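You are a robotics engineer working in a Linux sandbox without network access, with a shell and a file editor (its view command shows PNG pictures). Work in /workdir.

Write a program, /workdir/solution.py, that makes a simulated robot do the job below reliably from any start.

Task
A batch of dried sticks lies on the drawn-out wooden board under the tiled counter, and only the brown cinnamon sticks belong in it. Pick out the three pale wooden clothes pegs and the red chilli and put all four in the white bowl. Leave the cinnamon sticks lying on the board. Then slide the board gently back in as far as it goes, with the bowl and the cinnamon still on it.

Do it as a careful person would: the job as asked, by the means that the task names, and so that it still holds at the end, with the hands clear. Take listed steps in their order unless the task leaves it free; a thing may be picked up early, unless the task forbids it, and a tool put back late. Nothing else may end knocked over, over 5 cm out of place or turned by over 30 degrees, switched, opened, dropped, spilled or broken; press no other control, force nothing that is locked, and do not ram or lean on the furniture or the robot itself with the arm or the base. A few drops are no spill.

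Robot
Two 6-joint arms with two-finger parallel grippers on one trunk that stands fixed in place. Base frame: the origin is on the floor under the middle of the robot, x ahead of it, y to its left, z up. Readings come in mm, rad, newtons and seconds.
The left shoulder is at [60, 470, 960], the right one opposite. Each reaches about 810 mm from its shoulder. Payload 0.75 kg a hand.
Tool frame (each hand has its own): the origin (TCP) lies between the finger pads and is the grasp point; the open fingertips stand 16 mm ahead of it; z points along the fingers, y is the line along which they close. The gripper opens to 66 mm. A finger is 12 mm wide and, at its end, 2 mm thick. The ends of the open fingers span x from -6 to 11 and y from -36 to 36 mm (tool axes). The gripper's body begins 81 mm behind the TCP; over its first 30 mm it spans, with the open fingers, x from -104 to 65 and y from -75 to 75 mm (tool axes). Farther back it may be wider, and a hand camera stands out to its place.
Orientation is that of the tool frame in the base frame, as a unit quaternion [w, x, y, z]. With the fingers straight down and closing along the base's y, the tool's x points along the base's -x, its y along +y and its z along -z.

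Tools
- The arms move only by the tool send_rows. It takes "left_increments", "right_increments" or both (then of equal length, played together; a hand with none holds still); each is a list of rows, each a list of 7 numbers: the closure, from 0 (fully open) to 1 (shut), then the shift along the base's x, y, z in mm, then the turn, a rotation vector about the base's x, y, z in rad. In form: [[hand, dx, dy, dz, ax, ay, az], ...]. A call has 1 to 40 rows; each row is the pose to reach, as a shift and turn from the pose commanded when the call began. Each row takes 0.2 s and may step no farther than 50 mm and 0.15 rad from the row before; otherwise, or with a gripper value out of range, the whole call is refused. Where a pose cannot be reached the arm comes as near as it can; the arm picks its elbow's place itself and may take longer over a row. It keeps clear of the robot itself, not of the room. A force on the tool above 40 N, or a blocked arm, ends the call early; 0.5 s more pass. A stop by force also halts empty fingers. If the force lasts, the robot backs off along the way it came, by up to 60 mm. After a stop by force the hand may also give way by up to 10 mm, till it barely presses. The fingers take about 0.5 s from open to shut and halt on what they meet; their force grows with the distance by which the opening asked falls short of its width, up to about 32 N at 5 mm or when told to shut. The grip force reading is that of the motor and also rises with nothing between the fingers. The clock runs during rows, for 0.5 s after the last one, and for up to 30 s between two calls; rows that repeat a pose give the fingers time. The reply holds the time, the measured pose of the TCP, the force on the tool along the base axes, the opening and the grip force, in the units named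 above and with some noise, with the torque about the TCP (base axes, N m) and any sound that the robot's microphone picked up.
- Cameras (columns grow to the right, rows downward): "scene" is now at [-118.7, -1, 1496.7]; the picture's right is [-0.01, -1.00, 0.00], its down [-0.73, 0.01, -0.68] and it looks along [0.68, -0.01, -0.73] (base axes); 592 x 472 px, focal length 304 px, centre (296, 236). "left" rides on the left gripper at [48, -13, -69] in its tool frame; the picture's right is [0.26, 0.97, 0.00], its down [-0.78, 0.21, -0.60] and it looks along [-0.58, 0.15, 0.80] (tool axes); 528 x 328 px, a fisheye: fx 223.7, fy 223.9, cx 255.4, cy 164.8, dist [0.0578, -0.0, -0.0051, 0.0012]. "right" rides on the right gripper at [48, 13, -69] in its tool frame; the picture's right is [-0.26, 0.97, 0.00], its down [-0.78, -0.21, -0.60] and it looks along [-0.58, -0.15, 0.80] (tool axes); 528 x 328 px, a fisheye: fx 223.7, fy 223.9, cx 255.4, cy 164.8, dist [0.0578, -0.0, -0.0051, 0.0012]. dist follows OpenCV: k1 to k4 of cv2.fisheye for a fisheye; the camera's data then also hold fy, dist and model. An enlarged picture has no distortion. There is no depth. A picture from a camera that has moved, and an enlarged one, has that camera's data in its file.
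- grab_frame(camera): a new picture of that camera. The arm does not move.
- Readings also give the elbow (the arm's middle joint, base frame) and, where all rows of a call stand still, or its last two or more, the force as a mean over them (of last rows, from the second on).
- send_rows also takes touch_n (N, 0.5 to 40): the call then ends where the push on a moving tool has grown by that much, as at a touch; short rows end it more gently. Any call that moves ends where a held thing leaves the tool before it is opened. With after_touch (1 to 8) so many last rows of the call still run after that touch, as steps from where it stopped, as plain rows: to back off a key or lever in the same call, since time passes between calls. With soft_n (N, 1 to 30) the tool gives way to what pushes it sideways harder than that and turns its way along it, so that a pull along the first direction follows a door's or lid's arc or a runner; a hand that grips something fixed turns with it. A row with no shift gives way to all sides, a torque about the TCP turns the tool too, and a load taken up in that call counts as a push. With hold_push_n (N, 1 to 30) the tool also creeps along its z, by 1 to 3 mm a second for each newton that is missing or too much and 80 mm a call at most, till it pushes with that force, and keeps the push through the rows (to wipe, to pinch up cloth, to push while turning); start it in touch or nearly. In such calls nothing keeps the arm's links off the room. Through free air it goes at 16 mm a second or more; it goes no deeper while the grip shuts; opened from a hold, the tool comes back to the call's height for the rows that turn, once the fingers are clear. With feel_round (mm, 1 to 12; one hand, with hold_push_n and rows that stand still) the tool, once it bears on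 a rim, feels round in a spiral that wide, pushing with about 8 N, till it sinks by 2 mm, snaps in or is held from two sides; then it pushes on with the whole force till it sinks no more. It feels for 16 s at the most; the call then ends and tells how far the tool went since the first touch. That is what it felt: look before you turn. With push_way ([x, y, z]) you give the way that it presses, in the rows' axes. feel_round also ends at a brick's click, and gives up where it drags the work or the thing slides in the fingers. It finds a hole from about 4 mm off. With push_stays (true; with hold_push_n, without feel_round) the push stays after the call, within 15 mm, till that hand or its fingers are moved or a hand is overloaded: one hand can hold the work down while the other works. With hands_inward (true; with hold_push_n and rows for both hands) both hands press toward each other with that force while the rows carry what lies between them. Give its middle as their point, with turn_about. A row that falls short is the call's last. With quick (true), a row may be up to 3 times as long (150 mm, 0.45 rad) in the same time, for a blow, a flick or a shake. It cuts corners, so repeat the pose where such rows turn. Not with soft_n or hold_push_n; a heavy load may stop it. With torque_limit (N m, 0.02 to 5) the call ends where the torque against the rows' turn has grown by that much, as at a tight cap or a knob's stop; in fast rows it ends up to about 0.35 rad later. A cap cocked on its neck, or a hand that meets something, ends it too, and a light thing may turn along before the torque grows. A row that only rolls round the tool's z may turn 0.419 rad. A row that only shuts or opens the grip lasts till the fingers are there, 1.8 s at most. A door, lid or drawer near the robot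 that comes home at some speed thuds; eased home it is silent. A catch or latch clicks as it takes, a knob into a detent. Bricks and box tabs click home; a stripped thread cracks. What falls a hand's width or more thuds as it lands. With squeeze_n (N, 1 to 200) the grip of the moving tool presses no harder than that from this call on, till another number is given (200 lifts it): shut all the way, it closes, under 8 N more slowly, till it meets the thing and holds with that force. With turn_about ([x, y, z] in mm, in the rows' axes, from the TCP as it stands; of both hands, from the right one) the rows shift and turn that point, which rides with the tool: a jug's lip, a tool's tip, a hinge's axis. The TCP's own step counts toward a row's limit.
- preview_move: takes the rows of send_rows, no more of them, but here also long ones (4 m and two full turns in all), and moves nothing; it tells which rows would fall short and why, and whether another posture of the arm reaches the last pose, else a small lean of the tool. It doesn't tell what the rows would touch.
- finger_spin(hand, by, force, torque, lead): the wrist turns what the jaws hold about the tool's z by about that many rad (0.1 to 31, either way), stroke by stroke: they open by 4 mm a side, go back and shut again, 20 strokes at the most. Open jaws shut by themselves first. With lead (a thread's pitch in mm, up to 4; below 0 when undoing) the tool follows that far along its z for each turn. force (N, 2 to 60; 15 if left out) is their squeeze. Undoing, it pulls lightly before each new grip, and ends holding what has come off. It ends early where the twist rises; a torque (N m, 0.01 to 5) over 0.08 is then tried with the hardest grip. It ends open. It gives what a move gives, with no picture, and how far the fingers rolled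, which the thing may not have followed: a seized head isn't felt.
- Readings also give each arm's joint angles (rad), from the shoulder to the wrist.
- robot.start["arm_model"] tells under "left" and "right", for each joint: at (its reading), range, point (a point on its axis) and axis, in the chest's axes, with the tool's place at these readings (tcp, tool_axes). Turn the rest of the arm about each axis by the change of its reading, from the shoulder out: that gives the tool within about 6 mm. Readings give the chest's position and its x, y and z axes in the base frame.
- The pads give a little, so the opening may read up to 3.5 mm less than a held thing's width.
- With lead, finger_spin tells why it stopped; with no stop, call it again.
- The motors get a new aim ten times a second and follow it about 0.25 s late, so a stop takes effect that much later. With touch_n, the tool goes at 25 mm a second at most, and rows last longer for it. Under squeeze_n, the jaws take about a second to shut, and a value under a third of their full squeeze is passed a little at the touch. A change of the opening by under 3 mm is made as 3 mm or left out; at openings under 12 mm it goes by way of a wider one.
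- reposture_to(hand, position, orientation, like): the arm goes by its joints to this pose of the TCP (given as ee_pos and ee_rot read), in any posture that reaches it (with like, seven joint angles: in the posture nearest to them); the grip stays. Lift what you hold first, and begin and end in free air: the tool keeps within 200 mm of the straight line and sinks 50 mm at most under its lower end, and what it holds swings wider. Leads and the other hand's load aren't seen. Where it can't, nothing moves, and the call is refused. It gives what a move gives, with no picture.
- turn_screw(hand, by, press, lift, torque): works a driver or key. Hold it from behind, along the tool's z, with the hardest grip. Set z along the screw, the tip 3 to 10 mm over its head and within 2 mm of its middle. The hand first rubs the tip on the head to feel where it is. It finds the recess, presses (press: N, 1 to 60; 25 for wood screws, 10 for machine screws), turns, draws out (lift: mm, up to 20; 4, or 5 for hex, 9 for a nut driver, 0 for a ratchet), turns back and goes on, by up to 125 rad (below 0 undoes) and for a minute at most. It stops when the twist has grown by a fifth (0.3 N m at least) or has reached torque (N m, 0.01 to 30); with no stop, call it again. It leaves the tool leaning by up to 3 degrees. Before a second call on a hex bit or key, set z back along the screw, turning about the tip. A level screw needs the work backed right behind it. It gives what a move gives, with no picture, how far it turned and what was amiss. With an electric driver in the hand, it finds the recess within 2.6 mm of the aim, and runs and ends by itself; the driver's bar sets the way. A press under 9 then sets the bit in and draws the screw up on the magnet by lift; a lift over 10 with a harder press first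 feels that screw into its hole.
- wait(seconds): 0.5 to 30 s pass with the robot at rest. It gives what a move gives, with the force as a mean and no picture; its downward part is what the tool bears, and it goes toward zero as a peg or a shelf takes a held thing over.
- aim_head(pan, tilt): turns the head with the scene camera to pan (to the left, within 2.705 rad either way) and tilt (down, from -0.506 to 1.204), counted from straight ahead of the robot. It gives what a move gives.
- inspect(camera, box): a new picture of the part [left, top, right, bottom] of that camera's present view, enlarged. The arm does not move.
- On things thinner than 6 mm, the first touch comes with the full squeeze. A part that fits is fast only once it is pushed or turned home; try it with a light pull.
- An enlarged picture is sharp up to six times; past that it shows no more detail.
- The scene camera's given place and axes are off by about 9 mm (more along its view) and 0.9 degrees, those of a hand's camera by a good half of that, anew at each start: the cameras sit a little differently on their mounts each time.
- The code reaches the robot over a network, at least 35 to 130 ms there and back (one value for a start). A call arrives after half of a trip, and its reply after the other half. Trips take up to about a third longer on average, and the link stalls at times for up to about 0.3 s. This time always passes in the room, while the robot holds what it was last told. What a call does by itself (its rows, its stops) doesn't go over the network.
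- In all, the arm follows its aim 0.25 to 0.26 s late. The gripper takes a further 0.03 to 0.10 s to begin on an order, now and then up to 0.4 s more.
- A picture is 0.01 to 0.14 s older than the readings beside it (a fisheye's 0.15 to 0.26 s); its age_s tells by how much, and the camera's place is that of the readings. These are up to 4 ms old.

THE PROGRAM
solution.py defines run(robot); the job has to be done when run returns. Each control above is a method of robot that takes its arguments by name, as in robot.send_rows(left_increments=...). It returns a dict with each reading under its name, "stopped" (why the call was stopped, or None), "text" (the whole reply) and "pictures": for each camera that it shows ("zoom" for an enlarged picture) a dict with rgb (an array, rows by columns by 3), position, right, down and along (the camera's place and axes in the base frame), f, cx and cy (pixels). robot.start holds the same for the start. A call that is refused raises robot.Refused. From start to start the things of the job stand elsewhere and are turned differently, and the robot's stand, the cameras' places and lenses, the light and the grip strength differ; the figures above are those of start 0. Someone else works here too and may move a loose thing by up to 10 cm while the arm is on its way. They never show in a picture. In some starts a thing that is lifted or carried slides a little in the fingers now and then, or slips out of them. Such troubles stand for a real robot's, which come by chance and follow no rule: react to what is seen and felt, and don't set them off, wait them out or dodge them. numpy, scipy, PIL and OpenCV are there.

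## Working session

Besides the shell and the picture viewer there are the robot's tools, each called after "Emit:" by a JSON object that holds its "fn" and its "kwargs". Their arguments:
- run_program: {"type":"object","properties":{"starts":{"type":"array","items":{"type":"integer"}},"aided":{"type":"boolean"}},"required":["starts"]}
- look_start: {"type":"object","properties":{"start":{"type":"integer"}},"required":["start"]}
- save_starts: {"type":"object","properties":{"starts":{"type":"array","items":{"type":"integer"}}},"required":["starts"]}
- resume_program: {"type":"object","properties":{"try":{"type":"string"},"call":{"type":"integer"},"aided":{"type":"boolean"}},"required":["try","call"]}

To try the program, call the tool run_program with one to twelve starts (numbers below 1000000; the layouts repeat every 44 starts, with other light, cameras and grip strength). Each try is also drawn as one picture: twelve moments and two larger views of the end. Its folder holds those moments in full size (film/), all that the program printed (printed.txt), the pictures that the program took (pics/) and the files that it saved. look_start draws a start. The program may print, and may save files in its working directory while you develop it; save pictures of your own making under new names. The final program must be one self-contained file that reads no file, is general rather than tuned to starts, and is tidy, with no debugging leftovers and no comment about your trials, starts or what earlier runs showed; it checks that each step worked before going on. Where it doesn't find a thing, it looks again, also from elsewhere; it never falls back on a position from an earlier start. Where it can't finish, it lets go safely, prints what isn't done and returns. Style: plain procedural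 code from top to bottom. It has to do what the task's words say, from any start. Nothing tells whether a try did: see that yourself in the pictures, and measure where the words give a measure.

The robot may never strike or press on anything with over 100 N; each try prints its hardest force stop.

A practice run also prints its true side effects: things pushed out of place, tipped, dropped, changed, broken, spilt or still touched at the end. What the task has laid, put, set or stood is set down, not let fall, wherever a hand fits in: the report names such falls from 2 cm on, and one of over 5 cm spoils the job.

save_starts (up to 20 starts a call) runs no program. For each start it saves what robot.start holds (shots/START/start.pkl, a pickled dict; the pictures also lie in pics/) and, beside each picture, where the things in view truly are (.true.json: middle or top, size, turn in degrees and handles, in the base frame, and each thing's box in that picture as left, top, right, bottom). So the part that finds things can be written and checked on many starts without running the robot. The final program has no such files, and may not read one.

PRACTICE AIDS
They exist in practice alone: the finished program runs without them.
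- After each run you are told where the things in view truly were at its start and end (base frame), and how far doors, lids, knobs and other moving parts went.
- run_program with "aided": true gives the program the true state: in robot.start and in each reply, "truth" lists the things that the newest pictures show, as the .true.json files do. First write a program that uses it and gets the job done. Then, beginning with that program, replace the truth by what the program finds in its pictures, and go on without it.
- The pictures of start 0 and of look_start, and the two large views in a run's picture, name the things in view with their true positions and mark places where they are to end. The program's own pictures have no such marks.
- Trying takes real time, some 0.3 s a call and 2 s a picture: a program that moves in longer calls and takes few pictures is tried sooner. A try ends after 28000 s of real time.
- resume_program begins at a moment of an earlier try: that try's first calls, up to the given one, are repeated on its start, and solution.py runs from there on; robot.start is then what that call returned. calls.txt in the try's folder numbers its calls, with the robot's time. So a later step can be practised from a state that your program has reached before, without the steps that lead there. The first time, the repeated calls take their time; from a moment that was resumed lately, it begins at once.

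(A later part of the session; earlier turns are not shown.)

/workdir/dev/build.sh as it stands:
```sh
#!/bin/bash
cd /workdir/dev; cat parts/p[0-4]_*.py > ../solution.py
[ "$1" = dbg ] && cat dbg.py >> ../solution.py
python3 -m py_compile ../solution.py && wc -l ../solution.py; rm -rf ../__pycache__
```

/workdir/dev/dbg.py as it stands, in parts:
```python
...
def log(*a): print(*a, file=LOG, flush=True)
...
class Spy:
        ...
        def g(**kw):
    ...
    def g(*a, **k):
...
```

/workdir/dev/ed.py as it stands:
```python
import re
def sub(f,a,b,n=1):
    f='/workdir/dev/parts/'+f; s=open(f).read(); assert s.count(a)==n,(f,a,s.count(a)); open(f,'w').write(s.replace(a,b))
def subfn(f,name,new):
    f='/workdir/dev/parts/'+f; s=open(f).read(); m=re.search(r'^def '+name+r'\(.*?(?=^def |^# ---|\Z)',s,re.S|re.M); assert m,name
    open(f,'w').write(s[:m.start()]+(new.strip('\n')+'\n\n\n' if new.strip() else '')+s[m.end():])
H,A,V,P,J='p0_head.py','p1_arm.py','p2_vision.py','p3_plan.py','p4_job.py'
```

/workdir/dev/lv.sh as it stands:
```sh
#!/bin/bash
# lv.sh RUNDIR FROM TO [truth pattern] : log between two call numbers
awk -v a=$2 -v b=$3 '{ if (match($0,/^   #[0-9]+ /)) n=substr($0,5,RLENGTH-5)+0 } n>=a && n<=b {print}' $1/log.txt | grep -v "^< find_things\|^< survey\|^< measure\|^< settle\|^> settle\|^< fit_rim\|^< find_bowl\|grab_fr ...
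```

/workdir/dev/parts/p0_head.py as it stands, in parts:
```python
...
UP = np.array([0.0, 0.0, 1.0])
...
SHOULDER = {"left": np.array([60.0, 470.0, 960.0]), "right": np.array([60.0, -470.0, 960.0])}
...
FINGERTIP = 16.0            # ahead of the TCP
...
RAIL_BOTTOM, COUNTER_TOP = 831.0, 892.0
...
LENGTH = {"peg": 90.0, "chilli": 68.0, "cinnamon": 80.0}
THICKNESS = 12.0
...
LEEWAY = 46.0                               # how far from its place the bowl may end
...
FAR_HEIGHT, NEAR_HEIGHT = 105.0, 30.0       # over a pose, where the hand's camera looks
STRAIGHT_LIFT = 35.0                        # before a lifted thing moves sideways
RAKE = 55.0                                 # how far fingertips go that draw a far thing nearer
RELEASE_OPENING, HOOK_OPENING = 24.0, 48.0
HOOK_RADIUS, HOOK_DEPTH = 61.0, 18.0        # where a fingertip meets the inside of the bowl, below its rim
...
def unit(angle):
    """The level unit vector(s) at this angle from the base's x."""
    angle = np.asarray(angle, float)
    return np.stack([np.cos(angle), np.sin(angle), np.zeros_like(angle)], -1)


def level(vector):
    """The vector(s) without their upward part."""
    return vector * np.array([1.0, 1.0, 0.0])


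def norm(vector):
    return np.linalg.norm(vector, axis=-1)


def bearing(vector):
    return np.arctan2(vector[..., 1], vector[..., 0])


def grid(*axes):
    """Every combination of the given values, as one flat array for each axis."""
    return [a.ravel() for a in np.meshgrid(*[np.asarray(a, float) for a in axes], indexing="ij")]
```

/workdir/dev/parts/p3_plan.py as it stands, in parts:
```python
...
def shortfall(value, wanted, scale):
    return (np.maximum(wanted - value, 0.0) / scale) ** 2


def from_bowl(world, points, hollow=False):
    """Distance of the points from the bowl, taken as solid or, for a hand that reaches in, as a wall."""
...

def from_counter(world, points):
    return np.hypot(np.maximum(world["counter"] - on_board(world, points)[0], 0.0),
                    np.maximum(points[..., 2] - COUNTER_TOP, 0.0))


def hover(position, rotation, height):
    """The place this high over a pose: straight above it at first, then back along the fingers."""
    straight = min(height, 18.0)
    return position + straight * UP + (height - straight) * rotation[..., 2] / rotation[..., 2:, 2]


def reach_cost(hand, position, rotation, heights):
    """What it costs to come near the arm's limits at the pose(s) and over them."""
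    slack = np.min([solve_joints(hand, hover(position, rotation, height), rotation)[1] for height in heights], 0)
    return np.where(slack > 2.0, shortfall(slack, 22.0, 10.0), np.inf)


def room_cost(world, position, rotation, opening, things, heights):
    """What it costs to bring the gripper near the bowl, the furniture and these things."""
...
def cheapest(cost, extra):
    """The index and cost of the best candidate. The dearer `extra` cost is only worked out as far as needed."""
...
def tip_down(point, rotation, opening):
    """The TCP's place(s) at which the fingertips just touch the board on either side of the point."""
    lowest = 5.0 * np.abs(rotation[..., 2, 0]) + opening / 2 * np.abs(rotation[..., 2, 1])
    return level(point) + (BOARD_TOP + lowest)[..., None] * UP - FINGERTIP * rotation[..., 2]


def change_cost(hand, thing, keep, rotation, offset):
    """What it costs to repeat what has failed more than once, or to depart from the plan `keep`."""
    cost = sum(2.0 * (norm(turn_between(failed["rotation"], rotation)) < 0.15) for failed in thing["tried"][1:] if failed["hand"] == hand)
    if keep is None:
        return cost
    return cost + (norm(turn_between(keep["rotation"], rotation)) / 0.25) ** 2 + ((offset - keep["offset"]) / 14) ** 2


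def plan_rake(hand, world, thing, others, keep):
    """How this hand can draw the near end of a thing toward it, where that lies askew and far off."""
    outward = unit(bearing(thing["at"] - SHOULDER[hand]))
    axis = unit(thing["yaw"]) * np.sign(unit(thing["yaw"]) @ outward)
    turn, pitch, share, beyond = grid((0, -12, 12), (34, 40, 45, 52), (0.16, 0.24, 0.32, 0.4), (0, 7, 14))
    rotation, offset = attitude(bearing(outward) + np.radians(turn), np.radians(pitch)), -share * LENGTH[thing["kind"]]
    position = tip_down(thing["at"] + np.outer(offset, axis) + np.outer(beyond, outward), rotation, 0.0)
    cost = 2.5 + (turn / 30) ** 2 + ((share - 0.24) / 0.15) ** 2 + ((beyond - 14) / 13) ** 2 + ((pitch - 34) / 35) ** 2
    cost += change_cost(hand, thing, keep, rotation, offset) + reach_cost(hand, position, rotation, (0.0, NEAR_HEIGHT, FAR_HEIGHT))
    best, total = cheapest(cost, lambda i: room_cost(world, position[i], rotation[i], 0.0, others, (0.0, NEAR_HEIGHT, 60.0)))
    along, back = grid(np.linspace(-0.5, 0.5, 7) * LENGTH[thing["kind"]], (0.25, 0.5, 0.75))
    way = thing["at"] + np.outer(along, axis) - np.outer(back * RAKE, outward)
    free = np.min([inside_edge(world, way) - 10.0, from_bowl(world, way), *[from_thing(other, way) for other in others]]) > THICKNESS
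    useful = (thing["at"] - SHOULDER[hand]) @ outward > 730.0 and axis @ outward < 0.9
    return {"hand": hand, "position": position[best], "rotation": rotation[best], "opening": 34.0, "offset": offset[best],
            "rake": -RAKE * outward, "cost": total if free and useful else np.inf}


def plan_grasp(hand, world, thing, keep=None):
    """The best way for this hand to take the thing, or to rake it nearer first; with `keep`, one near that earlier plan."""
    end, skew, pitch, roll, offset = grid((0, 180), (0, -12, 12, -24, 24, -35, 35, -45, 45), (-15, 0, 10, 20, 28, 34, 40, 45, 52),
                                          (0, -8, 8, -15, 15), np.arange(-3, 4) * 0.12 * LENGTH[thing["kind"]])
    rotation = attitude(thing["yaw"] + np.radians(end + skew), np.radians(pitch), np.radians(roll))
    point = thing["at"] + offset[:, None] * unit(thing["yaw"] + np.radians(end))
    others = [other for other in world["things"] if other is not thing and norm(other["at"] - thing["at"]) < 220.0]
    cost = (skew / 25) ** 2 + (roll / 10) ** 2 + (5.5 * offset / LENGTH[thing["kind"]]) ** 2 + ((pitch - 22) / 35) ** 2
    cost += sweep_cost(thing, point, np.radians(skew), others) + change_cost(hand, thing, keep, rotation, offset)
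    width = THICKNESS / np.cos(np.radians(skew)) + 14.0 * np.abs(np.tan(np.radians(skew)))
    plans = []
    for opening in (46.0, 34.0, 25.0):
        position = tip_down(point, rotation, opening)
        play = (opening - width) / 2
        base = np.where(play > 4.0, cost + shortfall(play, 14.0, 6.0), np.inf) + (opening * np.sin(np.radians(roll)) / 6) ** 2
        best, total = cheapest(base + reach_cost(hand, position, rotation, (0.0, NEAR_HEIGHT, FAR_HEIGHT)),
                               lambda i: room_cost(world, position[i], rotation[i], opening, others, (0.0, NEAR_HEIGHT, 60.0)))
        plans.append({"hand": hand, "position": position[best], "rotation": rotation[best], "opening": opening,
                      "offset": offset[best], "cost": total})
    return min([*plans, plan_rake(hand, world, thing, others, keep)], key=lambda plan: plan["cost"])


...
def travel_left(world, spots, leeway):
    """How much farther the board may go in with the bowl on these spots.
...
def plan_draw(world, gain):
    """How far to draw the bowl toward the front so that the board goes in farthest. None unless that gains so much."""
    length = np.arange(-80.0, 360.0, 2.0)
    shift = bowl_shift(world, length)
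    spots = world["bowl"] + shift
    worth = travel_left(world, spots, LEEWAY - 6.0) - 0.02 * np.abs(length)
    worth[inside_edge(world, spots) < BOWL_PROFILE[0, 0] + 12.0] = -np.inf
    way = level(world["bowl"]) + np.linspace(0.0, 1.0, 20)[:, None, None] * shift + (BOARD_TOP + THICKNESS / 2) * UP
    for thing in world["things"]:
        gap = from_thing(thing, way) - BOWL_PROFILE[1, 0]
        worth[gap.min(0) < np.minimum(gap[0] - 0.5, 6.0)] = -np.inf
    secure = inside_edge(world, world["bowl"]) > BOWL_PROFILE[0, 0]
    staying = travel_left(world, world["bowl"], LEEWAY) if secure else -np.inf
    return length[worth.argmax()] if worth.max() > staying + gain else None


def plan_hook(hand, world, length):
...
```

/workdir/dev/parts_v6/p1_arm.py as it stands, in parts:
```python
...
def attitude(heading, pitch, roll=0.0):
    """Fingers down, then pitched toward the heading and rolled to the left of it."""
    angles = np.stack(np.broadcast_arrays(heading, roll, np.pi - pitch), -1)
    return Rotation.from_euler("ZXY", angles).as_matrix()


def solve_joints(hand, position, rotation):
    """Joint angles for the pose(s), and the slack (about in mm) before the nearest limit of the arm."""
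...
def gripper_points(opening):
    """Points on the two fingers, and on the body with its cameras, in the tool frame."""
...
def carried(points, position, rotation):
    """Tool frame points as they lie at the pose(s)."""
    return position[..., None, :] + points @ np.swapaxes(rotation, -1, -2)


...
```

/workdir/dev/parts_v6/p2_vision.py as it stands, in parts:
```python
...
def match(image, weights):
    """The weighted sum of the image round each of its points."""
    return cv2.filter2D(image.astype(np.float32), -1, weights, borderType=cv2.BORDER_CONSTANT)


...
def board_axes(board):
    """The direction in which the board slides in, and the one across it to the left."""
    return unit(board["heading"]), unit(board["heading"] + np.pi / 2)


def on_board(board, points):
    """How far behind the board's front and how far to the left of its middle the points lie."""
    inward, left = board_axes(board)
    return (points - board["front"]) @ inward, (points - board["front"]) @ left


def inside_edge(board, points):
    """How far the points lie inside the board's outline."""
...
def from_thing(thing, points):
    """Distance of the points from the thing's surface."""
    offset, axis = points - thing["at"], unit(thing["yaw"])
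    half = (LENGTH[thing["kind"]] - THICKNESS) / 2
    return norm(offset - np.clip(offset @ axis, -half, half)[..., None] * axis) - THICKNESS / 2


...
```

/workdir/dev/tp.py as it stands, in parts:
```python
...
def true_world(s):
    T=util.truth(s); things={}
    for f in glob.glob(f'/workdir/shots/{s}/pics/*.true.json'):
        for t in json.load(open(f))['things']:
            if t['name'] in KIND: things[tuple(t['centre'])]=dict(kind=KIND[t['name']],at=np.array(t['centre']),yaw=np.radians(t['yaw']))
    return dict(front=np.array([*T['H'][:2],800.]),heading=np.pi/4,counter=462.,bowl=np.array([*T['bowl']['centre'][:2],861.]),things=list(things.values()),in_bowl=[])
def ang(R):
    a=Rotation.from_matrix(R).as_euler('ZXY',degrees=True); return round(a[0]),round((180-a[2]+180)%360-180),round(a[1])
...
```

```bash
cd /workdir; python3 dev/t_turn.py '032'; W=210 dev/lv.sh runs/032_start229 120 165
```

```text
032_start185 T+3 | l(-59,35,0) v0=+30 du-171 dv-20 t-21 | l(-74,35,7) v0=+8 du-43 dv+18 t+24 | r(151,14,-7) v0=+25 du-47 dv-4 t-3
032_start188 T-31 | l(-76,42,21) v0=-7 du-185 dv+9 t+5 | r(-46,14,7) v0=-11 du-80 dv-6 t-7
032_start197 T+2 | l(-60,35,7) v0=+14 du-132 dv-1 t+3 | l(-60,35,0) v0=+13 du-89 dv-4 t-7
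032_start215 T+1 | l(-75,42,28) v0=+0 du-192 dv-14 t-14 | r(-60,0,7) v0=-13 du-82 dv+16 t+15
032_start216 T-22 | l(-74,42,14) v0=+2 du-114 dv-2 t+0 | l(-74,42,7) v0=-0 du-85 dv-8 t-16
032_start229 T-5 | l(-61,35,7) v0=-3 du-173 dv+35 t+26 | r(164,0,-14) v0=+30 du-83 dv-24 t-25
032_start232 T-45 | l(-76,42,14) v0=-4 du-175 dv-11 t-20 | r(-61,7,14) v0=-22 du-100 dv+10 t+8
032_start241 T+12 | l(-60,35,7) v0=+14 du-133 dv+0 t+6 | l(-60,35,0) v0=+18 du-88 dv-1 t-1
032_start260 T+18 | l(-74,42,7) v0=+3 du-99 dv-3 t+2 | l(-74,42,7) v0=+0 du-74 dv+9 t+14 | r(-44,14,7) v0=+10 du-27 dv+1 t+2
032_start273 T+6 | l(-60,35,0) v0=+22 du-173 dv-11 t-5 | r(-45,0,7) v0=+10 du-91 dv+1 t+2
 #120 t189 l n4 d[-13.3 -13.4 -0. ] a[ 0. -0.2 -0.1] -> [515. 5.6 857.3] F[ 6.8 -3.7 -4.5] op48.0 g1.2 
 #121 t191 l n4 d[-13.4 -13.8 -0.1] a[-0.2 -0.3 -0. ] -> [502.1 -9.5 859.3] F[11.8 -9.8 -2.8] op48.4 g0.7 
 #122 t192 l n4 d[-14.3 -12.1 -2.1] a[0.1 0.5 0.1] -> [488.1 -20.7 859.3] F[-1.5 4.5 -3.5] op48.4 g0.7 
 #123 t194 l n4 d[-14.2 -14.3 -2.1] a[ 0. 0.3 -0. ] -> [473.9 -35.8 863.6] F[-7.8 12.6 -1.6] op48.0 g0.1 
 #124 t195 l n4 d[-13.9 -12.6 -6.4] a[0.6 0.5 0. ] -> [458.8 -51.3 866.6] F[-11.9 16.9 1.3] op48.0 g0.1 
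 #125 t196 l n3 d[8.6 8.3 6. ] a[0.5 0.3 0.2] -> [462.3 -45.7 865.4] F[-11. 11.9 -1.7] op48.0 g0.0 
< hook_bowl True
 #126 t198 l n6 d[-8.8 11.3 71.7] a[0. 0. 0.] -> [455.8 -34.1 917.3] F[-0.4 -1.9 -7.2] op48.0 g0.0 
 #127 t202 l n17 d[-205.8 474.1 192.7] a[11.7 33.1 61.5] -> [ 256.3 435.8 1144.7] F[ 7. -2.3 5.9] op48.0 g0.1 
 TRUTH chilli[529, -6, 810]171.0 bowl[528, 1, 830]-25.0 peg[528, -6, 822]-10.0 peg[522, 8, 819]-8.0T12 peg[718, -93, 805]80.0 board[728, 144, 786]199.9
< draw_bowl True
< choose [13.76, {kind=peg at=[705.7 -88. 806. ] yaw=1.37 fit=0.62 tried=[]}, {hand=right position=[ 696.3 -118.4 814.8] rotation=(31, 45, 0) opening=34.00 offset=-28.80 rake=[-47.3 -28. -0. ] cost=3.61}, True]
> close_in [{kind=peg at=[705.7 -88. 806. ] yaw=1.37 fit=0.62 tried=[]}, {hand=right position=[ 696.3 -118.4 814.8] rotation=(31, 45, 0) opening=34.00 offset=-28.80 rake=[-47.3 -28. -0. ] cost=3.61}]
 #130 t210 r n19 d[ 372.8 278.8 -197.2] a[ 11.1 -44. 28.7] -> [ 618.2 -168. 911.4] F[-18.8 -9.1 2.2] op34.0 g0.1 
 TRUTH chilli[529, -6, 810]171.0 bowl[528, 1, 830]-25.0 peg[528, -6, 822]-10.0 peg[522, 8, 819]-8.0T12 peg[718, -93, 805]80.0 board[728, 144, 786]199.9 stick[795, 3, 804]-45.0 stick[830, 38, 804]-45.0
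< judge_sag 10.53
< find_again {kind=peg at=[ 712.6 -104.9 806. ] yaw=1.27 fit=0.75}
 #132 t215 r n5 d[ 45.4 13. -36.6] a[ 0.6 -1. -1.3] -> [ 661.3 -150.9 873. ] F[-22.3 -10.7 3.6] op34.0 g0.1 
< find_again {kind=peg at=[ 712.5 -104.8 806. ] yaw=1.26 fit=0.71}
 #134 t217 r n4 d[ 28.2 10.7 -28.2] a[-0.4 -0.1 -0.4] -> [ 690.4 -139.3 845.5] F[-28.4 -14.4 3.1] op34.0 g0.1 
< find_again {kind=peg at=[ 716.4 -110.6 806. ] yaw=0.98 fit=0.35}
< close_in {hand=right position=[ 698.1 -134.4 814.8] rotation=(29, 45, 0) opening=34.00 offset=-28.80 rake=[-48.2 -26.5 -0. ] cost=3.38}
> rake [{hand=right position=[ 698.1 -134.4 814.8] rotation=(29, 45, 0) opening=34.00 offset=-28.80 rake=[-48.2 -26.5 -0. ] cost=3.38}]
 #136 t219 r n3 d[0. 0. 0.] a[0. 0. 0.] -> [ 690.8 -139.4 845.5] F[-28.3 -12.9 2.9] op0.0 g24.9 
> lower [right, [ 698.1 -134.4 800.8], (29, 45, 0)]
 #137 t221 r n4 d[ 7.3 5. -12. ] a[-0. 0.1 -0.6] -> [ 699.8 -137.8 834.3] F[-30.8 -16. 3.4] op0.0 g24.4 
 #138 t222 r n4 d[ -1.7 3.4 -12. ] a[0. 0.3 0.4] -> [ 698.7 -134.2 824. ] F[-12.8 -7.6 4.9] op0.0 g24.4 
 #139 t223 r n3 d[-0.6 -0.2 -9.3] a[-0.2 0.2 0.1] -> [ 698.5 -133.9 818.2] F[-9.3 -5.7 6.6] op0.0 g23.5 
 #140 t225 r n3 d[-0.4 -0.5 -6.9] a[-0. 0.3 -0.1] -> [ 700. -133.1 818.1] F[-27.3 -14.8 8.9] op0.0 g24.4 
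 #141 t226 r n3 d[-1.9 -1.3 -6.9] a[-0.3 0.5 0. ] -> [ 700.9 -132.6 818. ] F[ 4.8 1.9 10.1] op0.0 g24.7 
 #142 t227 r n1 d[ 0. 0. 13.6] a[0. 0. 0.] -> [ 699.7 -133.3 818. ] F[17.2 8.3 1.9] op0.0 g23.9 
< lower 17.15
 #143 t230 r n11 d[-48.2 -26.5 0. ] a[-0.3 0.3 0. ] -> [ 651.3 -157.6 818.1] F[22.4 12.1 3.7] op0.0 g24.2 
< rake None
 #144 t232 r n9 d[-20.7 -11. 117.3] a[0. 0. 0.] -> [ 627.8 -170.1 907.3] F[17. 8.3 -5.4] op0.0 g23.9 
 #145 t233 r n3 d[-5.1 -2.7 28.6] a[0. 0. 0.] -> [ 621.2 -173.6 932.4] F[ 3.9 0.6 -8.3] op0.0 g24.5 
 #146 t237 r n14 d[-371.2 -266.4 177.6] a[-10.5 40.2 -27.9] -> [ 256.2 -438.2 1144.8] F[11.2 0.6 9.3] op0.0 g24.5 
 TRUTH chilli[529, -6, 810]171.0 bowl[528, 1, 830]-25.0 peg[528, -6, 822]-10.0 peg[522, 8, 819]-8.0T12 peg[721, -94, 805]84.0 board[728, 144, 786]200.0
< choose [14.52, {kind=peg at=[711.4 -89.5 806. ] yaw=1.45 fit=0.63 tried=[{hand=right position=[ 696.3 -118.4 814.8] rotation=(31, 45, 0) opening=34.00 offset=-28.80 rake=[-47.3 -28. -0. ] cost=3.61}]}, {hand=
> close_in [{kind=peg at=[711.4 -89.5 806. ] yaw=1.45 fit=0.63 tried=[{hand=right position=[ 696.3 -118.4 814.8] rotation=(31, 45, 0) opening=34.00 offset=-28.80 rake=[-47.3 -28. -0. ] cost=3.61}]}, {hand=right
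 #148 t243 r n19 d[ 366.7 270.5 -225. ] a[ 11.4 -41.2 29. ] -> [ 615.2 -172.3 911.9] F[-17.5 -9.7 2.5] op34.0 g0.1 
 TRUTH chilli[529, -6, 810]171.0 bowl[528, 1, 830]-25.0 peg[528, -6, 822]-10.0 peg[522, 8, 819]-8.0T12 peg[721, -94, 805]84.0 board[728, 144, 786]200.0 stick[795, 3, 804]-45.0 stick[830, 38, 804]-45.0
< judge_sag 11.74
< find_again {kind=peg at=[ 712.7 -106.5 806. ] yaw=1.33 fit=0.71}
 #150 t248 r n6 d[ 50.1 15.3 -37.1] a[ 0.2 -0.9 -0.9] -> [ 664.9 -152.8 874.6] F[-23.8 -11.7 1.2] op34.0 g0.0 
< find_again {kind=peg at=[ 714.7 -104.7 806. ] yaw=1.35 fit=0.72}
 #152 t250 r n4 d[ 29.2 12.1 -29.8] a[ 0.2 0.4 -0.3] -> [ 693.8 -141. 843.7] F[-29.5 -13.9 2.5] op34.0 g0.1 
< find_again {kind=peg at=[ 716.8 -111.7 806. ] yaw=1.06 fit=0.30}
< close_in {hand=right position=[ 701.4 -134.4 814.8] rotation=(29, 45, 0) opening=34.00 offset=-28.80 rake=[-48.2 -26.5 -0. ] cost=3.35}
> rake [{hand=right position=[ 701.4 -134.4 814.8] rotation=(29, 45, 0) opening=34.00 offset=-28.80 rake=[-48.2 -26.5 -0. ] cost=3.35}]
 #154 t252 r n3 d[0. 0. 0.] a[0. 0. 0.] -> [ 694.6 -141.6 843.9] F[-27.8 -14.3 1.9] op0.0 g24.5 
> lower [right, [ 701.4 -134.4 800.8], (29, 45, 0)]
 #155 t254 r n4 d[ 6.8 7.2 -12. ] a[-0.3 -0.1 -0.1] -> [ 702.9 -137.1 831.4] F[-31.9 -17.2 2.9] op0.0 g24.2 
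 #156 t255 r n4 d[ -1.5 2.7 -12. ] a[ 0.2 0.2 -0. ] -> [ 702. -135. 821.2] F[-15.7 -8.4 5.2] op0.0 g23.9 
 #157 t256 r n3 d[-0.6 0.6 -8.1] a[-0. 0.1 0.1] -> [ 703.1 -133.9 818.2] F[-3.7 -2.6 6.6] op0.0 g24.5 
 #158 t258 r n3 d[-1.7 -0.5 -6.9] a[-0.3 0.6 0.1] -> [ 703. -133.6 818.2] F[-13.6 -8.2 8.9] op0.0 g23.8 
 #159 t259 r n3 d[-1.6 -0.8 -6.9] a[-0.2 0.7 -0.2] -> [ 703.2 -133.6 818.1] F[-15.8 -9.5 10.8] op0.0 g24.5 
 #160 t260 r n1 d[ 0. 0. 13.8] a[0. 0. 0.] -> [ 702.4 -133.9 818. ] F[-4.1 -2.7 4.1] op0.0 g23.9 
< lower 17.15
 #161 t263 r n11 d[-48.2 -26.5 0. ] a[-0.1 0.1 -0.2] -> [ 655. -158.3 818.1] F[23.2 11.3 2.6] op0.0 g24.0 
< rake None
 #162 t265 r n9 d[-20.8 -10.9 117.2] a[0. 0. 0.] -> [ 629.7 -171.1 906.5] F[16.9 8.7 -5.8] op0.0 g24.5 
 #163 t266 r n4 d[-5.2 -2.7 29.4] a[0. 0. 0.] -> [ 623.4 -174.5 931.8] F[ 0.8 -0.5 -9.3] op0.0 g24.0 
 #164 t270 r n14 d[-373.4 -265.5 178.2] a[-10.8 40.2 -27.6] -> [ 257.3 -436.7 1144.7] F[10.5 2.6 9.3] op0.0 g24.6 
 TRUTH chilli[529, -6, 810]171.0 bowl[528, 1, 830]-25.0 peg[528, -6, 822]-10.0 peg[522, 8, 819]-8.0T12 peg[723, -94, 805]86.0 board[728, 144, 786]200.0
< choose [17.06, {kind=peg at=[712.6 -91.1 806. ] yaw=1.44 fit=0.67 tried=[{hand=right position=[ 696.3 -118.4 814.8] rotation=(31, 45, 0) opening=34.00 offset=-28.80 rake=[-47.3 -28. -0. ] cost=3.61}, {hand=ri
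> close_in [{kind=peg at=[712.6 -91.1 806. ] yaw=1.44 fit=0.67 tried=[{hand=right position=[ 696.3 -118.4 814.8] rotation=(31, 45, 0) opening=34.00 offset=-28.80 rake=[-47.3 -28. -0. ] cost=3.61}, {hand=right p
```

```bash
cd /workdir; for r in 273 188 232 185 216 260; do echo == $r; awk '{ if (match($0,/^   #[0-9]+ /)) n=substr($0,5,RLENGTH-5)+0 } /TRUTH/{ s=$0; sub(/ +TRUTH /,"",s); sub(/ board.*/,"",s); gsub(/chilli[^ ]* [^ ]* [^ ]* /,"",s); gsub(/peg\[[-0-9]*, [-0-9]*, (8[1-9]|9)[0-9]*\][^ ]*/,"",s); if (s!=last) print n, s, "|", ctx; ctx=""; last=s } /^> (put_in|hook_b|rake|pick|push_b)/{ctx=ctx " " $2} /^< judge_sag/{ctx=ctx " sag" $3} /^> push_b/{exit}' runs/032_start$r/log.txt | tr -s ' ' | cut -c1-190; done
```

```text
== 273
3 bowl[682, 102, 830]-45.0 peg[583, 215, 805]-45.0 peg[618, 250, 805]-45.0 peg[718, -93, 805]80.0 | 
34 bowl[665, 110, 830]-36.0 peg[583, 215, 805]-45.0 peg[618, 250, 805]-45.0 peg[718, -93, 805]80.0 | 
50 bowl[666, 110, 830]-36.0 peg[618, 250, 805]-45.0 peg[718, -93, 805]80.0 | pick put_in_bowl
63 bowl[662, 111, 830]-36.0 peg[618, 250, 805]-45.0 peg[718, -93, 805]80.0 | 
69 bowl[662, 111, 830]-36.0 peg[649, 333, 805]-41.0 peg[718, -93, 805]80.0 | 
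97 bowl[547, -19, 830]-41.0 peg[649, 333, 805]-41.0 peg[718, -93, 805]80.0 | 
114 bowl[547, -19, 830]-41.0 peg[649, 333, 805]-41.0 peg[717, -93, 806]82.0T90 | rake
129 bowl[547, -19, 830]-41.0 peg[649, 333, 805]-41.0 peg[719, -92, 806]84.0T90 | rake
144 bowl[547, -19, 830]-41.0 peg[649, 333, 805]-41.0 peg[731, -92, 805]94.0 | rake
184 bowl[547, -19, 830]-41.0 peg[649, 333, 805]-41.0 peg[670, -122, 805]96.0 | rake
199 bowl[548, -19, 830]-41.0 peg[650, 333, 805]-41.0 | pick put_in_bowl
235 bowl[483, -83, 830]-39.0 peg[650, 333, 805]-41.0 | 
== 188
3 bowl[682, 102, 830]-45.0 peg[583, 215, 805]-45.0 peg[618, 251, 805]-45.0 peg[670, -64, 805]98.0 | 
33 bowl[545, -22, 830]-40.0 peg[583, 215, 805]-45.0 peg[618, 251, 805]-45.0 peg[670, -64, 805]98.0 | 
49 bowl[551, -32, 830]-37.0 peg[583, 215, 805]-45.0 peg[618, 251, 805]-45.0 peg[670, -64, 805]98.0 | pick put_in_bowl
77 bowl[551, -32, 830]-37.0 peg[618, 251, 805]-45.0 peg[670, -64, 805]98.0 | pick put_in_bowl
90 bowl[551, -34, 830]-41.0 peg[618, 251, 805]-45.0 peg[670, -64, 805]98.0 | 
105 bowl[551, -34, 830]-41.0 peg[670, -64, 805]98.0 | pick put_in_bowl
132 bowl[551, -32, 830]-39.0 peg[670, -64, 805]98.0 | 
148 bowl[556, -31, 830]-69.0 peg[607, -91, 805]92.0 | rake
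180 bowl[504, -92, 830]-76.0 peg[608, -92, 805]91.0 | 
202 bowl[499, -89, 830]-76.0 | pick put_in_bowl
== 232
3 bowl[682, 102, 830]-45.0 peg[583, 215, 805]-45.0 peg[618, 250, 805]-45.0 peg[670, -64, 805]98.0 | 
50 bowl[682, 102, 830]-45.0 peg[618, 250, 805]-45.0 peg[670, -64, 805]98.0 | pick put_in_bowl
80 bowl[682, 102, 830]-45.0 peg[670, -64, 805]98.0 | pick put_in_bowl
118 bowl[566, -30, 830]-65.0 peg[670, -64, 805]98.0 | 
142 bowl[566, -30, 830]-65.0 peg[683, -53, 805]69.0 | pick
161 bowl[572, -30, 830]-75.0 peg[683, -53, 805]69.0 | rake
180 bowl[578, -27, 830]-86.0 peg[683, -53, 805]69.0 | rake
199 bowl[581, -27, 830]-94.0 peg[683, -53, 805]69.0 | rake
232 bowl[503, -91, 830]-86.0 peg[683, -53, 805]69.0 | 
249 bowl[495, -88, 830]-86.0 | pick put_in_bowl
263 bowl[496, -95, 830]-90.0 | 
== 185
3 bowl[682, 102, 830]-45.0 peg[583, 215, 805]-45.0 peg[618, 251, 805]-45.0 peg[718, -93, 805]80.0 | 
34 bowl[665, 111, 830]-42.0 peg[583, 215, 805]-45.0 peg[618, 251, 805]-45.0 peg[718, -93, 805]80.0 | 
52 bowl[665, 111, 830]-42.0 peg[618, 251, 805]-45.0 peg[719, -93, 805]80.0 | pick put_in_bowl
66 bowl[659, 113, 830]-42.0 peg[618, 251, 805]-45.0 peg[719, -93, 805]80.0 | 
84 bowl[659, 113, 830]-42.0 peg[719, -93, 805]80.0 | pick put_in_bowl
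122 bowl[552, -22, 830]-63.0 peg[719, -93, 805]80.0 | 
139 bowl[552, -22, 830]-63.0 peg[658, -120, 805]80.0 | rake
154 bowl[552, -21, 830]-63.0 | pick put_in_bowl
192 bowl[509, -39, 830]-39.0 | 
219 bowl[479, -75, 830]-42.0 | 
== 216
3 bowl[672, 93, 830]-45.0 peg[573, 206, 805]-45.0 peg[513, 194, 805]-25.0 peg[713, -136, 805]163.0 | 
20 bowl[672, 93, 830]-45.0 peg[574, 206, 805]-45.0 peg[513, 194, 805]-25.0 peg[714, -136, 805]162.0 | pick put_in_bowl
35 bowl[672, 89, 830]-50.0 peg[574, 206, 805]-45.0 peg[513, 194, 805]-25.0 peg[714, -136, 805]162.0 | 
50 bowl[672, 90, 830]-50.0 peg[574, 206, 805]-45.0 peg[714, -136, 805]162.0 | pick put_in_bowl
75 bowl[672, 89, 830]-50.0 peg[714, -136, 805]162.0 | pick put_in_bowl
111 bowl[593, 7, 830]-50.0 peg[713, -136, 805]162.0 | 
129 bowl[593, 7, 830]-50.0 peg[654, -177, 805]159.0 | rake
144 bowl[594, 8, 830]-50.0 | pick put_in_bowl
159 bowl[594, 8, 830]-51.0 | 
181 bowl[540, -58, 830]-67.0 | 
== 260
3 bowl[672, 93, 830]-45.0 peg[573, 206, 805]-45.0 peg[513, 194, 805]-25.0 peg[713, -136, 805]163.0 | 
20 bowl[673, 93, 830]-45.0 peg[574, 206, 805]-45.0 peg[513, 194, 805]-25.0 peg[714, -136, 805]163.0 | pick put_in_bowl
35 bowl[672, 92, 830]-46.0 peg[574, 206, 805]-45.0 peg[513, 194, 805]-25.0 peg[714, -136, 805]163.0 | 
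49 bowl[672, 92, 830]-46.0 peg[574, 206, 805]-45.0 peg[714, -136, 805]163.0 | pick put_in_bowl
75 bowl[672, 92, 830]-46.0 peg[713, -136, 805]163.0 | pick put_in_bowl
108 bowl[604, 20, 830]-44.0 peg[713, -136, 805]163.0 | 
126 bowl[604, 20, 830]-44.0 peg[655, -176, 805]164.0 | rake
141 bowl[606, 22, 830]-44.0 | pick put_in_bowl
154 bowl[607, 23, 830]-43.0 | 
178 bowl[548, -23, 830]-29.0 | 
196 bowl[528, -41, 830]-27.0 | 
```

```bash
cd /workdir; cat > dev/t_turn3.py <<'EOF'
import re,glob,sys,numpy as np
R=[]
for run in sorted(glob.glob('runs/029_*')+glob.glob('runs/03*')):
    if int(run[5:8])<int(sys.argv[1]): continue
    try: L=open(run+'/log.txt').read().split('\n')
    except: continue
    tr=None;pend=None;seen=None
    for l in L:
        m=re.search(r'TRUTH.*bowl\[(\d+), (-?\d+), (\d+)\](-?[\d.]+)',l)
        if m: x,y=int(m[1]),int(m[2]); tr=np.array([(x+y)*.7071,(y-x)*.7071,float(m[4])])
        if l.startswith('< survey'):
            m=re.search(r'front=\[\s*(\S+)\s+(\S+).*heading=(\S+).*bowl=\[\s*(\S+)\s+(\S+)',l)
            if m:
                fx,fy,h,bx,by=map(float,m.groups()); seen=(by-fy)*np.cos(h)-(bx-fx)*np.sin(h)
                if pend is not None:
                    d=tr-pend[0]; d[2]=(d[2]+180)%360-180; R.append([*d,seen-pend[2],pend[1]=='l']); pend=None
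        m=re.match(r'> hook_bowl \[\{hand=(\w)',l)
        if m: pend=(tr,m[1],seen)
R=np.array(R)
for lo,hi in((5,50),(50,100),(100,300)):
    r=R[(-R[:,0]>lo)&(-R[:,0]<=hi)]
    a=np.polyfit(r[:,1],r[:,2],1); b=np.polyfit(r[:,3],r[:,2],1)
    print(lo,hi,len(r),'turn sd',r[:,2].std().round(1),'mean',r[:,2].mean().round(1),'| true dv',a.round(2),(r[:,2]-np.polyval(a,r[:,1])).std().round(1),'| seen dv',b.round(2),(r[:,2]-np.polyval(b,r[:,3])).std().round(1),'seen-true',(r[:,3]-r[:,1]).mean().round(1),(r[:,3]-r[:,1]).std().round(1))
EOF
python3 dev/t_turn3.py 29
```

```text
5 50 18 turn sd 9.1 mean 1.7 | true dv [ 1.25 -0.01] 2.6 | seen dv [ 1.28 -0.23] 2.1 seen-true 0.1 0.6
50 100 36 turn sd 10.1 mean -3.3 | true dv [1.07 1.28] 4.1 | seen dv [1.08 0.66] 4.3 seen-true 0.6 1.3
100 300 32 turn sd 12.6 mean 0.3 | true dv [1.05 1.75] 5.6 | seen dv [1.16 1.46] 4.4 seen-true 0.4 1.9
```

```bash
cd /workdir/dev; python3 - <<'EOF'
from ed import *
subfn(P,'from_counter','''def from_counter(world, points):
    beside = np.maximum(np.maximum(points[..., 2] - COUNTER_TOP, RAIL_BOTTOM - points[..., 2]), 0.0)
    return np.hypot(np.maximum(world["counter"] - on_board(world, points)[0], 0.0), beside)
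''')
subfn(P,'plan_rake','''def plan_rake(hand, world, thing, others, keep):
    """How this hand can set its shut fingertips down beyond the thing, and draw it to a place where it is easier to take."""
    turn, pitch, share, beyond = grid(np.arange(-60, 61, 15), (34, 40, 45, 52), np.linspace(-0.36, 0.36, 7), (0, 8, 16, 24, 32))
    heading = bearing(thing["at"] - SHOULDER[hand]) + np.radians(turn)
    rotation, ahead, axis = attitude(heading, np.radians(pitch)), unit(heading), unit(thing["yaw"])
    offset = share * LENGTH[thing["kind"]]
    position = tip_down(thing["at"] + np.outer(offset, axis) + beyond[:, None] * ahead, rotation, 0.0)
    shift = -(beyond + RAKE)[:, None] * ahead
    spine = thing["at"] + np.outer(np.linspace(-0.5, 0.5, 5) * LENGTH[thing["kind"]], axis)
    way = spine - np.array([0.3, 0.6, 1.0])[:, None, None, None] * RAKE * ahead[:, None]
    gap = np.min([inside_edge(world, way) - 10.0, from_bowl(world, way), *[from_thing(other, way) for other in others]], 0).min(2)
    cost = (2.0 + (turn / 60) ** 2 + (share / 0.3) ** 2 + ((beyond - 32) / 16) ** 2 + shortfall(gap[-1], 30.0, 12.0)
            + shortfall(world["counter"] - on_board(world, way[-1])[0].max(1), 40.0, 12.0)
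            + shortfall(720.0, norm(level(way[-1, :, 2] - SHOULDER[hand])), 15.0))
    cost = np.where((gap.min(0) > THICKNESS) & (np.abs(ahead @ axis) < 0.9), cost, np.inf)
    cost += change_cost(hand, thing, keep, rotation, offset) + 2.0 * sum("rake" in failed for failed in thing["tried"])
    cost += reach_cost(hand, position, rotation, (0.0, NEAR_HEIGHT, FAR_HEIGHT)) + reach_cost(hand, position + shift, rotation, (0.0,))
    points = np.vstack(gripper_points(46.0))

    def room(i):
        passing = np.hstack([carried(points, position[i] + part * shift[i], rotation[i]) for part in (0.0, 0.5, 1.0)])
        return (room_cost(world, position[i], rotation[i], 46.0, others, (0.0, NEAR_HEIGHT, 60.0))
                + np.where(from_bowl(world, passing).min(1) > 25.0, 0.0, np.inf))

    best, total = cheapest(cost, room)
    return {"hand": hand, "position": position[best], "rotation": rotation[best], "opening": 46.0, "offset": offset[best],
            "rake": shift[best], "cost": total}
''')
sub(P,'''    return min([*plans, plan_rake(hand, world, thing, others, keep)], key=lambda plan: plan["cost"])
''','''    if min(plan["cost"] for plan in plans) > 7.0:
        plans.append(plan_rake(hand, world, thing, others, keep))
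    return min(plans, key=lambda plan: plan["cost"])
''')
sub(P,'''or to rake it nearer first; with `keep`, one near that earlier plan."""''','''or else to rake it out first; with `keep`, one near that earlier plan."""''')
sub(H,'''RAKE = 55.0                                 # how far fingertips go that draw a far thing nearer
''','''RAKE = 45.0                                 # how far a thing is drawn that is hard to take where it lies
''')
sub(P,'''    staying = travel_left(world, world["bowl"], LEEWAY) if secure else -np.inf
''','''    staying = travel_left(world, world["bowl"], LEEWAY) if secure else -np.inf
    if abs(world["steer"]) > 16.0:    # only a draw of some length, forward or back, straightens a bowl that has turned
        worth[np.abs(length) < 44.0] = staying = -np.inf
''')
EOF
cat > t_rake.py <<'EOF'
exec(open('/workdir/dev/tp.py').read().split("if __name__")[0])
def show(w,t):
    t0=time.time(); G=[plan_grasp(h,w,t) for h in SHOULDER]; g=min(G,key=lambda g:g['cost']); a=ang(g['rotation'])
    return f"{g['hand'][0]}{'RAKE'+str((a[0],a[1],round(g['offset']),round(norm(g['rake'])-RAKE))) if 'rake' in g else ''} {g['cost']:.1f}"
if __name__=='__main__':
  for s in range(44):
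    w=true_world(s); w['in_bowl']=['chilli']; [t.update(tried=[]) for t in w['things']]
    u,v=on_board(w,w['bowl'])
    if u>216: w['bowl']=w['bowl']-(u-150)*board_axes(w)[0]
    for t in w['things']:
        if t['kind']=='cinnamon': continue
        out=level(t['at']-SHOULDER['right'])
        if norm(out)<670 or norm(level(t['at']-SHOULDER['left']))<750: continue
        old=t['at']; o=[]
        for far in (-8,0,12,25):
            t['at']=old+far*out/norm(out); o.append(show(w,t))
        t['at']=old
        if 'RAKE' in ''.join(o) or 'inf' in ''.join(o): print(s,t['kind'],old[:2],round(np.degrees(t['yaw'])),'d',round(norm(out)),'edge',round(inside_edge(w,old)),' | '.join(o),flush=True)
  w=true_world(9); [t.update(tried=[]) for t in w['things']]; w['bowl']=np.array([547.,-19,861]); t=dict(kind='peg',at=np.array([649.,333,806]),yaw=np.radians(-41),tried=[])
  w['things']=[x for x in w['things'] if x['kind']=='cinnamon']+[t]; print('depth',on_board(w,t['at']))
  for d in (-50,-40,-30,-20,-10,0,10):
    t['at']=np.array([649.,333,806])+d*board_axes(w)[0]; print(d,show(w,t))
EOF
time python3 t_rake.py
```

```text
9 peg [718. -93.] 80 d 758 edge 136 r 5.9 | r 8.0 | r 11.3 | l inf
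31 peg [ 666. -133.] -56 d 693 edge 53 r 4.7 | r 5.2 | r 6.8 | rRAKE(-1, 45, 11, 0) 8.4
33 peg [ 638. -102.] 130 d 685 edge 73 r 4.2 | r 4.8 | r 6.2 | rRAKE(17, 45, -32, 16) 5.3
depth (np.float64(459.61940777125585), np.float64(189.5046173579948))
-50 l 3.2
-40 l 5.1
-30 lRAKE(44, 45, 0, 16) 4.3
-20 lRAKE(45, 45, 0, 8) 5.8
-10 lRAKE(46, 45, 0, 0) 8.0
0 lRAKE(47, 52, 0, 0) 10.3
10 lRAKE(48, 52, -11, 0) 13.7
real	0m18.123s
user	0m17.382s
sys	0m0.633s
```

```bash
cd /workdir/dev; python3 - <<'EOF'
from ed import *
sub(P,"    cost = (2.0 + (turn / 60) ** 2 + (share / 0.3) ** 2 + ((beyond - 32) / 16) ** 2 + shortfall(gap[-1], 30.0, 12.0)\n",
      "    cost = ((turn / 60) ** 2 + (share / 0.3) ** 2 + ((beyond - 32) / 16) ** 2 + shortfall(gap[-1], 30.0, 12.0)\n")
EOF
python3 t_rake.py; python3 - <<'EOF'
exec(open('/workdir/dev/t_rake.py').read().split("if __name__=='__main__':\n  for s in range(44)")[0])
for s,at,yaw in ((9,(718,-93),80),(12,(670,-64),98),(12,(683,-53),69)):
  for b in ((547,-19),(552,-22),(528,1),(566,-30),(490,-90)):
    w=true_world(s); w['bowl']=np.array([*b,861.]); o=[]
    for far in (-10,0,10,20):
        t=dict(kind='peg',at=np.array([*at,806.])+far*unit(.5),yaw=np.radians(yaw),tried=[]); w['things']=[x for x in w['things'] if x['kind']=='cinnamon']+[t]
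        o.append(show(w,t)+f" [{plan_rake('right',w,t,[],None)['cost']:.1f}]")
    print(s,b,' | '.join(o))
EOF
```

```text
9 peg [718. -93.] 80 d 758 edge 136 r 5.9 | rRAKE(45, 45, -32, 0) 7.5 | rRAKE(45, 52, -32, 0) 10.6 | l inf
31 peg [ 666. -133.] -56 d 693 edge 53 r 4.7 | r 5.2 | r 6.8 | rRAKE(-1, 45, 11, 0) 6.4
33 peg [ 638. -102.] 130 d 685 edge 73 r 4.2 | r 4.8 | r 6.2 | rRAKE(17, 45, -32, 16) 3.3
depth (np.float64(459.61940777125585), np.float64(189.5046173579948))
-50 l 3.2
-40 l 5.1
-30 lRAKE(44, 45, 0, 16) 2.3
-20 lRAKE(45, 45, 0, 8) 3.8
-10 lRAKE(46, 45, 0, 0) 6.0
0 lRAKE(47, 52, 0, 0) 8.3
10 lRAKE(48, 52, -11, 0) 11.7
9 (547, -19) r 5.5 [5.1] | rRAKE(30, 45, -32, 8) 6.9 [6.9] | rRAKE(30, 45, -32, 0) 8.5 [8.5] | r 14.1 [inf]
9 (552, -22) r 5.5 [5.1] | rRAKE(45, 45, -32, 0) 7.5 [7.5] | rRAKE(45, 52, -32, 0) 9.8 [9.8] | r 14.1 [inf]
9 (528, 1) r 5.5 [5.1] | rRAKE(30, 45, -32, 8) 6.9 [6.9] | rRAKE(30, 45, -32, 0) 8.5 [8.5] | r 14.1 [inf]
9 (566, -30) r 5.5 [5.1] | rRAKE(45, 45, -32, 0) 7.5 [7.5] | rRAKE(45, 52, -32, 0) 9.8 [9.8] | r 14.1 [inf]
9 (490, -90) r 5.5 [5.1] | rRAKE(45, 45, -32, 0) 7.5 [7.5] | rRAKE(45, 52, -32, 0) 9.8 [9.8] | r 14.1 [inf]
12 (547, -19) r 5.5 [6.2] | r 7.2 [8.4] | r 8.9 [9.1] | r 11.0 [inf]
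12 (552, -22) r 6.6 [inf] | r 7.4 [9.0] | r 8.9 [12.2] | r 11.1 [inf]
12 (528, 1) r 4.4 [2.0] | r 5.7 [3.5] | rRAKE(49, 45, -32, 8) 5.5 [5.5] | rRAKE(49, 52, -32, 8) 7.8 [7.8]
12 (566, -30) r 9.8 [inf] | r 10.2 [inf] | r 12.3 [inf] | r 12.3 [inf]
12 (490, -90) r 6.4 [inf] | r 7.4 [9.0] | r 10.0 [12.2] | r 12.6 [inf]
12 (547, -19) r 4.2 [inf] | r 5.9 [inf] | r 7.5 [inf] | r 10.2 [inf]
12 (552, -22) r 5.4 [inf] | r 6.0 [inf] | r 8.3 [inf] | r 10.2 [inf]
12 (528, 1) r 2.9 [inf] | r 3.9 [inf] | r 5.7 [inf] | r 7.3 [inf]
12 (566, -30) r 8.6 [inf] | r 10.4 [inf] | r 9.9 [inf] | r 12.4 [inf]
12 (490, -90) r 7.1 [inf] | r 8.1 [inf] | r 9.0 [inf] | r 10.1 [inf]
```

```bash
cd /workdir/dev; python3 - <<'EOF'
from ed import *
subfn(P,'plan_rake','''def plan_rake(hand, world, thing, others, keep):
    """How this hand can set its shut fingertips down beyond the thing, and draw it to where it is easier to take."""
    turn, pitch, share, beyond = grid(np.arange(-60, 61, 15), (34, 40, 45, 52), np.linspace(-0.36, 0.36, 7), (0, 8, 16, 24, 32))
    heading = bearing(thing["at"] - SHOULDER[hand]) + np.radians(turn)
    rotation, ahead, axis = attitude(heading, np.radians(pitch)), unit(heading), unit(thing["yaw"])
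    offset, shift = share * LENGTH[thing["kind"]], -(beyond + RAKE)[:, None] * ahead
    position = tip_down(thing["at"] + np.outer(offset, axis) + beyond[:, None] * ahead, rotation, 0.0)
    spine = thing["at"] + np.outer(np.linspace(-0.4, 0.4, 5) * LENGTH[thing["kind"]], axis)
    way = spine + np.array([0.3, 0.6, 1.0])[:, None, None, None] * shift[:, None]
    free = np.min([inside_edge(world, way) - 10.0, from_bowl(world, way), *[from_thing(other, way) for other in others]], 0).min((0, 2))
    cost = (turn / 60) ** 2 + (share / 0.3) ** 2 + ((beyond - 32) / 14) ** 2 + ((pitch - 34) / 35) ** 2 + shortfall(free, 30.0, 12.0)
    cost = np.where((free > THICKNESS) & (np.abs(ahead @ axis) < 0.9), cost, np.inf)
    cost += change_cost(hand, thing, keep, rotation, offset) + 2.0 * sum("rake" in failed for failed in thing["tried"])
    cost += reach_cost(hand, position, rotation, (0.0, NEAR_HEIGHT, FAR_HEIGHT)) + reach_cost(hand, position + shift, rotation, (0.0,))
    points = np.vstack(gripper_points(46.0))

    def room(i):
        placed = np.hstack([carried(points, position[i] + step, rotation[i]) for step in (18.0 * UP, 0.0, shift[i] / 2, shift[i])])
        gap = np.min([from_bowl(world, placed) - 22.0, from_counter(world, placed),
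                      *[from_thing(other, placed) for other in others]], 0).min(1)
        return np.where(gap > 2.0, shortfall(gap, 20.0, 9.0), np.inf)

    best, total = cheapest(cost, room)
    return {"hand": hand, "position": position[best], "rotation": rotation[best], "opening": 46.0, "offset": offset[best],
            "rake": shift[best], "cost": total}
''')
sub(H,'''RAKE = 45.0                                 # how far a thing is drawn that is hard to take where it lies
''','''RAKE = 40.0                                 # how far a thing is drawn that is hard to take where it lies
''')
EOF
python3 t_rake.py; python3 - <<'EOF'
exec(open('/workdir/dev/t_rake.py').read().split("if __name__=='__main__':\n  for s in range(44)")[0])
for s,at,yaw in ((9,(718,-93),80),(12,(670,-64),98)):
  for b in ((547,-19),(528,1),(566,-30)):
    w=true_world(s); w['bowl']=np.array([*b,861.]); o=[]
    for far in (-10,0,10,20):
        t=dict(kind='peg',at=np.array([*at,806.])+far*unit(.5),yaw=np.radians(yaw),tried=[]); w['things']=[x for x in w['things'] if x['kind']=='cinnamon']+[t]
        o.append(show(w,t)+f" [{plan_rake('right',w,t,[],None)['cost']:.1f}]")
    print(s,b,' | '.join(o))
EOF
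```

```text
9 peg [718. -93.] 80 d 758 edge 136 r 5.9 | rRAKE(45, 52, -32, 8) 5.2 | rRAKE(45, 52, -32, 0) 8.5 | l inf
21 peg [ 682. -120.] 95 d 714 edge 69 r 2.8 | r 3.4 | r 5.0 | rRAKE(14, 45, -32, 8) 6.9
31 peg [ 666. -133.] -56 d 693 edge 53 r 4.7 | r 5.2 | r 6.8 | rRAKE(14, 45, 0, 8) 5.1
33 peg [ 638. -102.] 130 d 685 edge 73 r 4.2 | r 4.8 | r 6.2 | rRAKE(17, 45, -32, 16) 3.8
depth (np.float64(459.61940777125585), np.float64(189.5046173579948))
-50 l 3.2
-40 l 5.1
-30 lRAKE(44, 40, 0, 16) 2.9
-20 lRAKE(45, 40, 0, 8) 4.9
-10 lRAKE(46, 52, -11, 8) 7.4
0 lRAKE(47, 52, -11, 0) 10.6
10 l inf
9 (547, -19) r 5.5 [3.6] | rRAKE(45, 52, -32, 8) 5.2 [5.2] | rRAKE(45, 52, -32, 0) 7.9 [7.9] | r 14.1 [inf]
9 (528, 1) r 5.5 [3.6] | rRAKE(45, 52, -32, 8) 5.2 [5.2] | rRAKE(45, 52, -32, 0) 7.9 [7.9] | r 14.1 [inf]
9 (566, -30) r 5.5 [5.4] | rRAKE(45, 52, -32, 8) 6.6 [6.6] | rRAKE(45, 52, -32, 0) 8.9 [8.9] | r 14.1 [inf]
12 (547, -19) r 5.5 [7.2] | r 7.2 [8.0] | r 8.9 [11.1] | r 11.0 [inf]
12 (528, 1) r 4.4 [3.1] | r 5.7 [3.6] | rRAKE(49, 52, -32, 16) 4.1 [4.1] | rRAKE(49, 52, -32, 8) 5.7 [5.7]
12 (566, -30) r 9.8 [inf] | r 10.2 [inf] | r 12.3 [inf] | r 12.3 [inf]
```

```bash
cd /workdir/dev; python3 - <<'EOF'
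exec(open('/workdir/dev/env.py').read())
for pitch in (40,45,52,58,64):
    o=[]
    for r in range(735,790,5):
        R=attitude(np.array([.5]),np.radians(pitch)); p=tip_down(SHOULDER['right']+r*unit(np.array([.5])),R,0.)
        o.append(f"{r}:{min(solve_joints('right',hover(p,R,h),R)[1][0] for h in (0,30,105)):.0f}")
    f,b=gripper_points(46.); print(pitch,' '.join(o),'body',(carried(b,p,R)[...,2].min()-800).round(),'finger',(carried(f[48:],p,R)[...,2].min()-800).round())
print(unit(.5),FINGERTIP)
EOF
```

```text
40 735:6 740:-3 745:-34 750:-34 755:-34 760:-34 765:-34 770:-35 775:-35 780:-39 785:-44 body 31.0 finger 13.0
45 735:20 740:15 745:10 750:3 755:-12 760:-39 765:-39 770:-39 775:-39 780:-39 785:-39 body 22.0 finger 11.0
52 735:-7 740:-6 745:-5 750:-4 755:-3 760:-2 765:-1 770:-13 775:-35 780:-47 785:-47 body 9.0 finger 7.0
58 735:-68 740:-68 745:-68 750:-68 755:-68 760:-68 765:-68 770:-68 775:-68 780:-68 785:-68 body -3.0 finger 4.0
64 735:-68 740:-68 745:-68 750:-68 755:-68 760:-68 765:-68 770:-68 775:-68 780:-68 785:-68 body -14.0 finger 1.0
[0.9 0.5 0. ] 16.0
```

```bash
cd /workdir/dev; python3 - <<'EOF'
from ed import *
sub(P,'''    if min(plan["cost"] for plan in plans) > 7.0:
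''','''    # Far out, a grasp that misses may push the thing beyond reach.
    if min(plan["cost"] for plan in plans) + max(norm(level(thing["at"] - SHOULDER[hand])) - 720.0, 0.0) / 10.0 > 7.0:
''')
EOF
python3 t_rake.py | head -8; ./build.sh dbg
```

```text
9 peg [718. -93.] 80 d 758 edge 136 rRAKE(45, 52, -32, 16) 3.7 | rRAKE(45, 52, -32, 8) 5.2 | rRAKE(45, 52, -32, 0) 8.5 | l inf
21 peg [ 682. -120.] 95 d 714 edge 69 r 2.8 | r 3.4 | r 5.0 | rRAKE(14, 45, -32, 8) 6.9
31 peg [ 666. -133.] -56 d 693 edge 53 r 4.7 | r 5.2 | r 6.8 | rRAKE(14, 45, 0, 8) 5.1
33 peg [ 638. -102.] 130 d 685 edge 73 r 4.2 | r 4.8 | r 6.2 | rRAKE(17, 45, -32, 16) 3.8
depth (np.float64(459.61940777125585), np.float64(189.5046173579948))
-50 l 3.2
-40 l 5.1
-30 lRAKE(44, 40, 0, 16) 2.9
1389 ../solution.py
```

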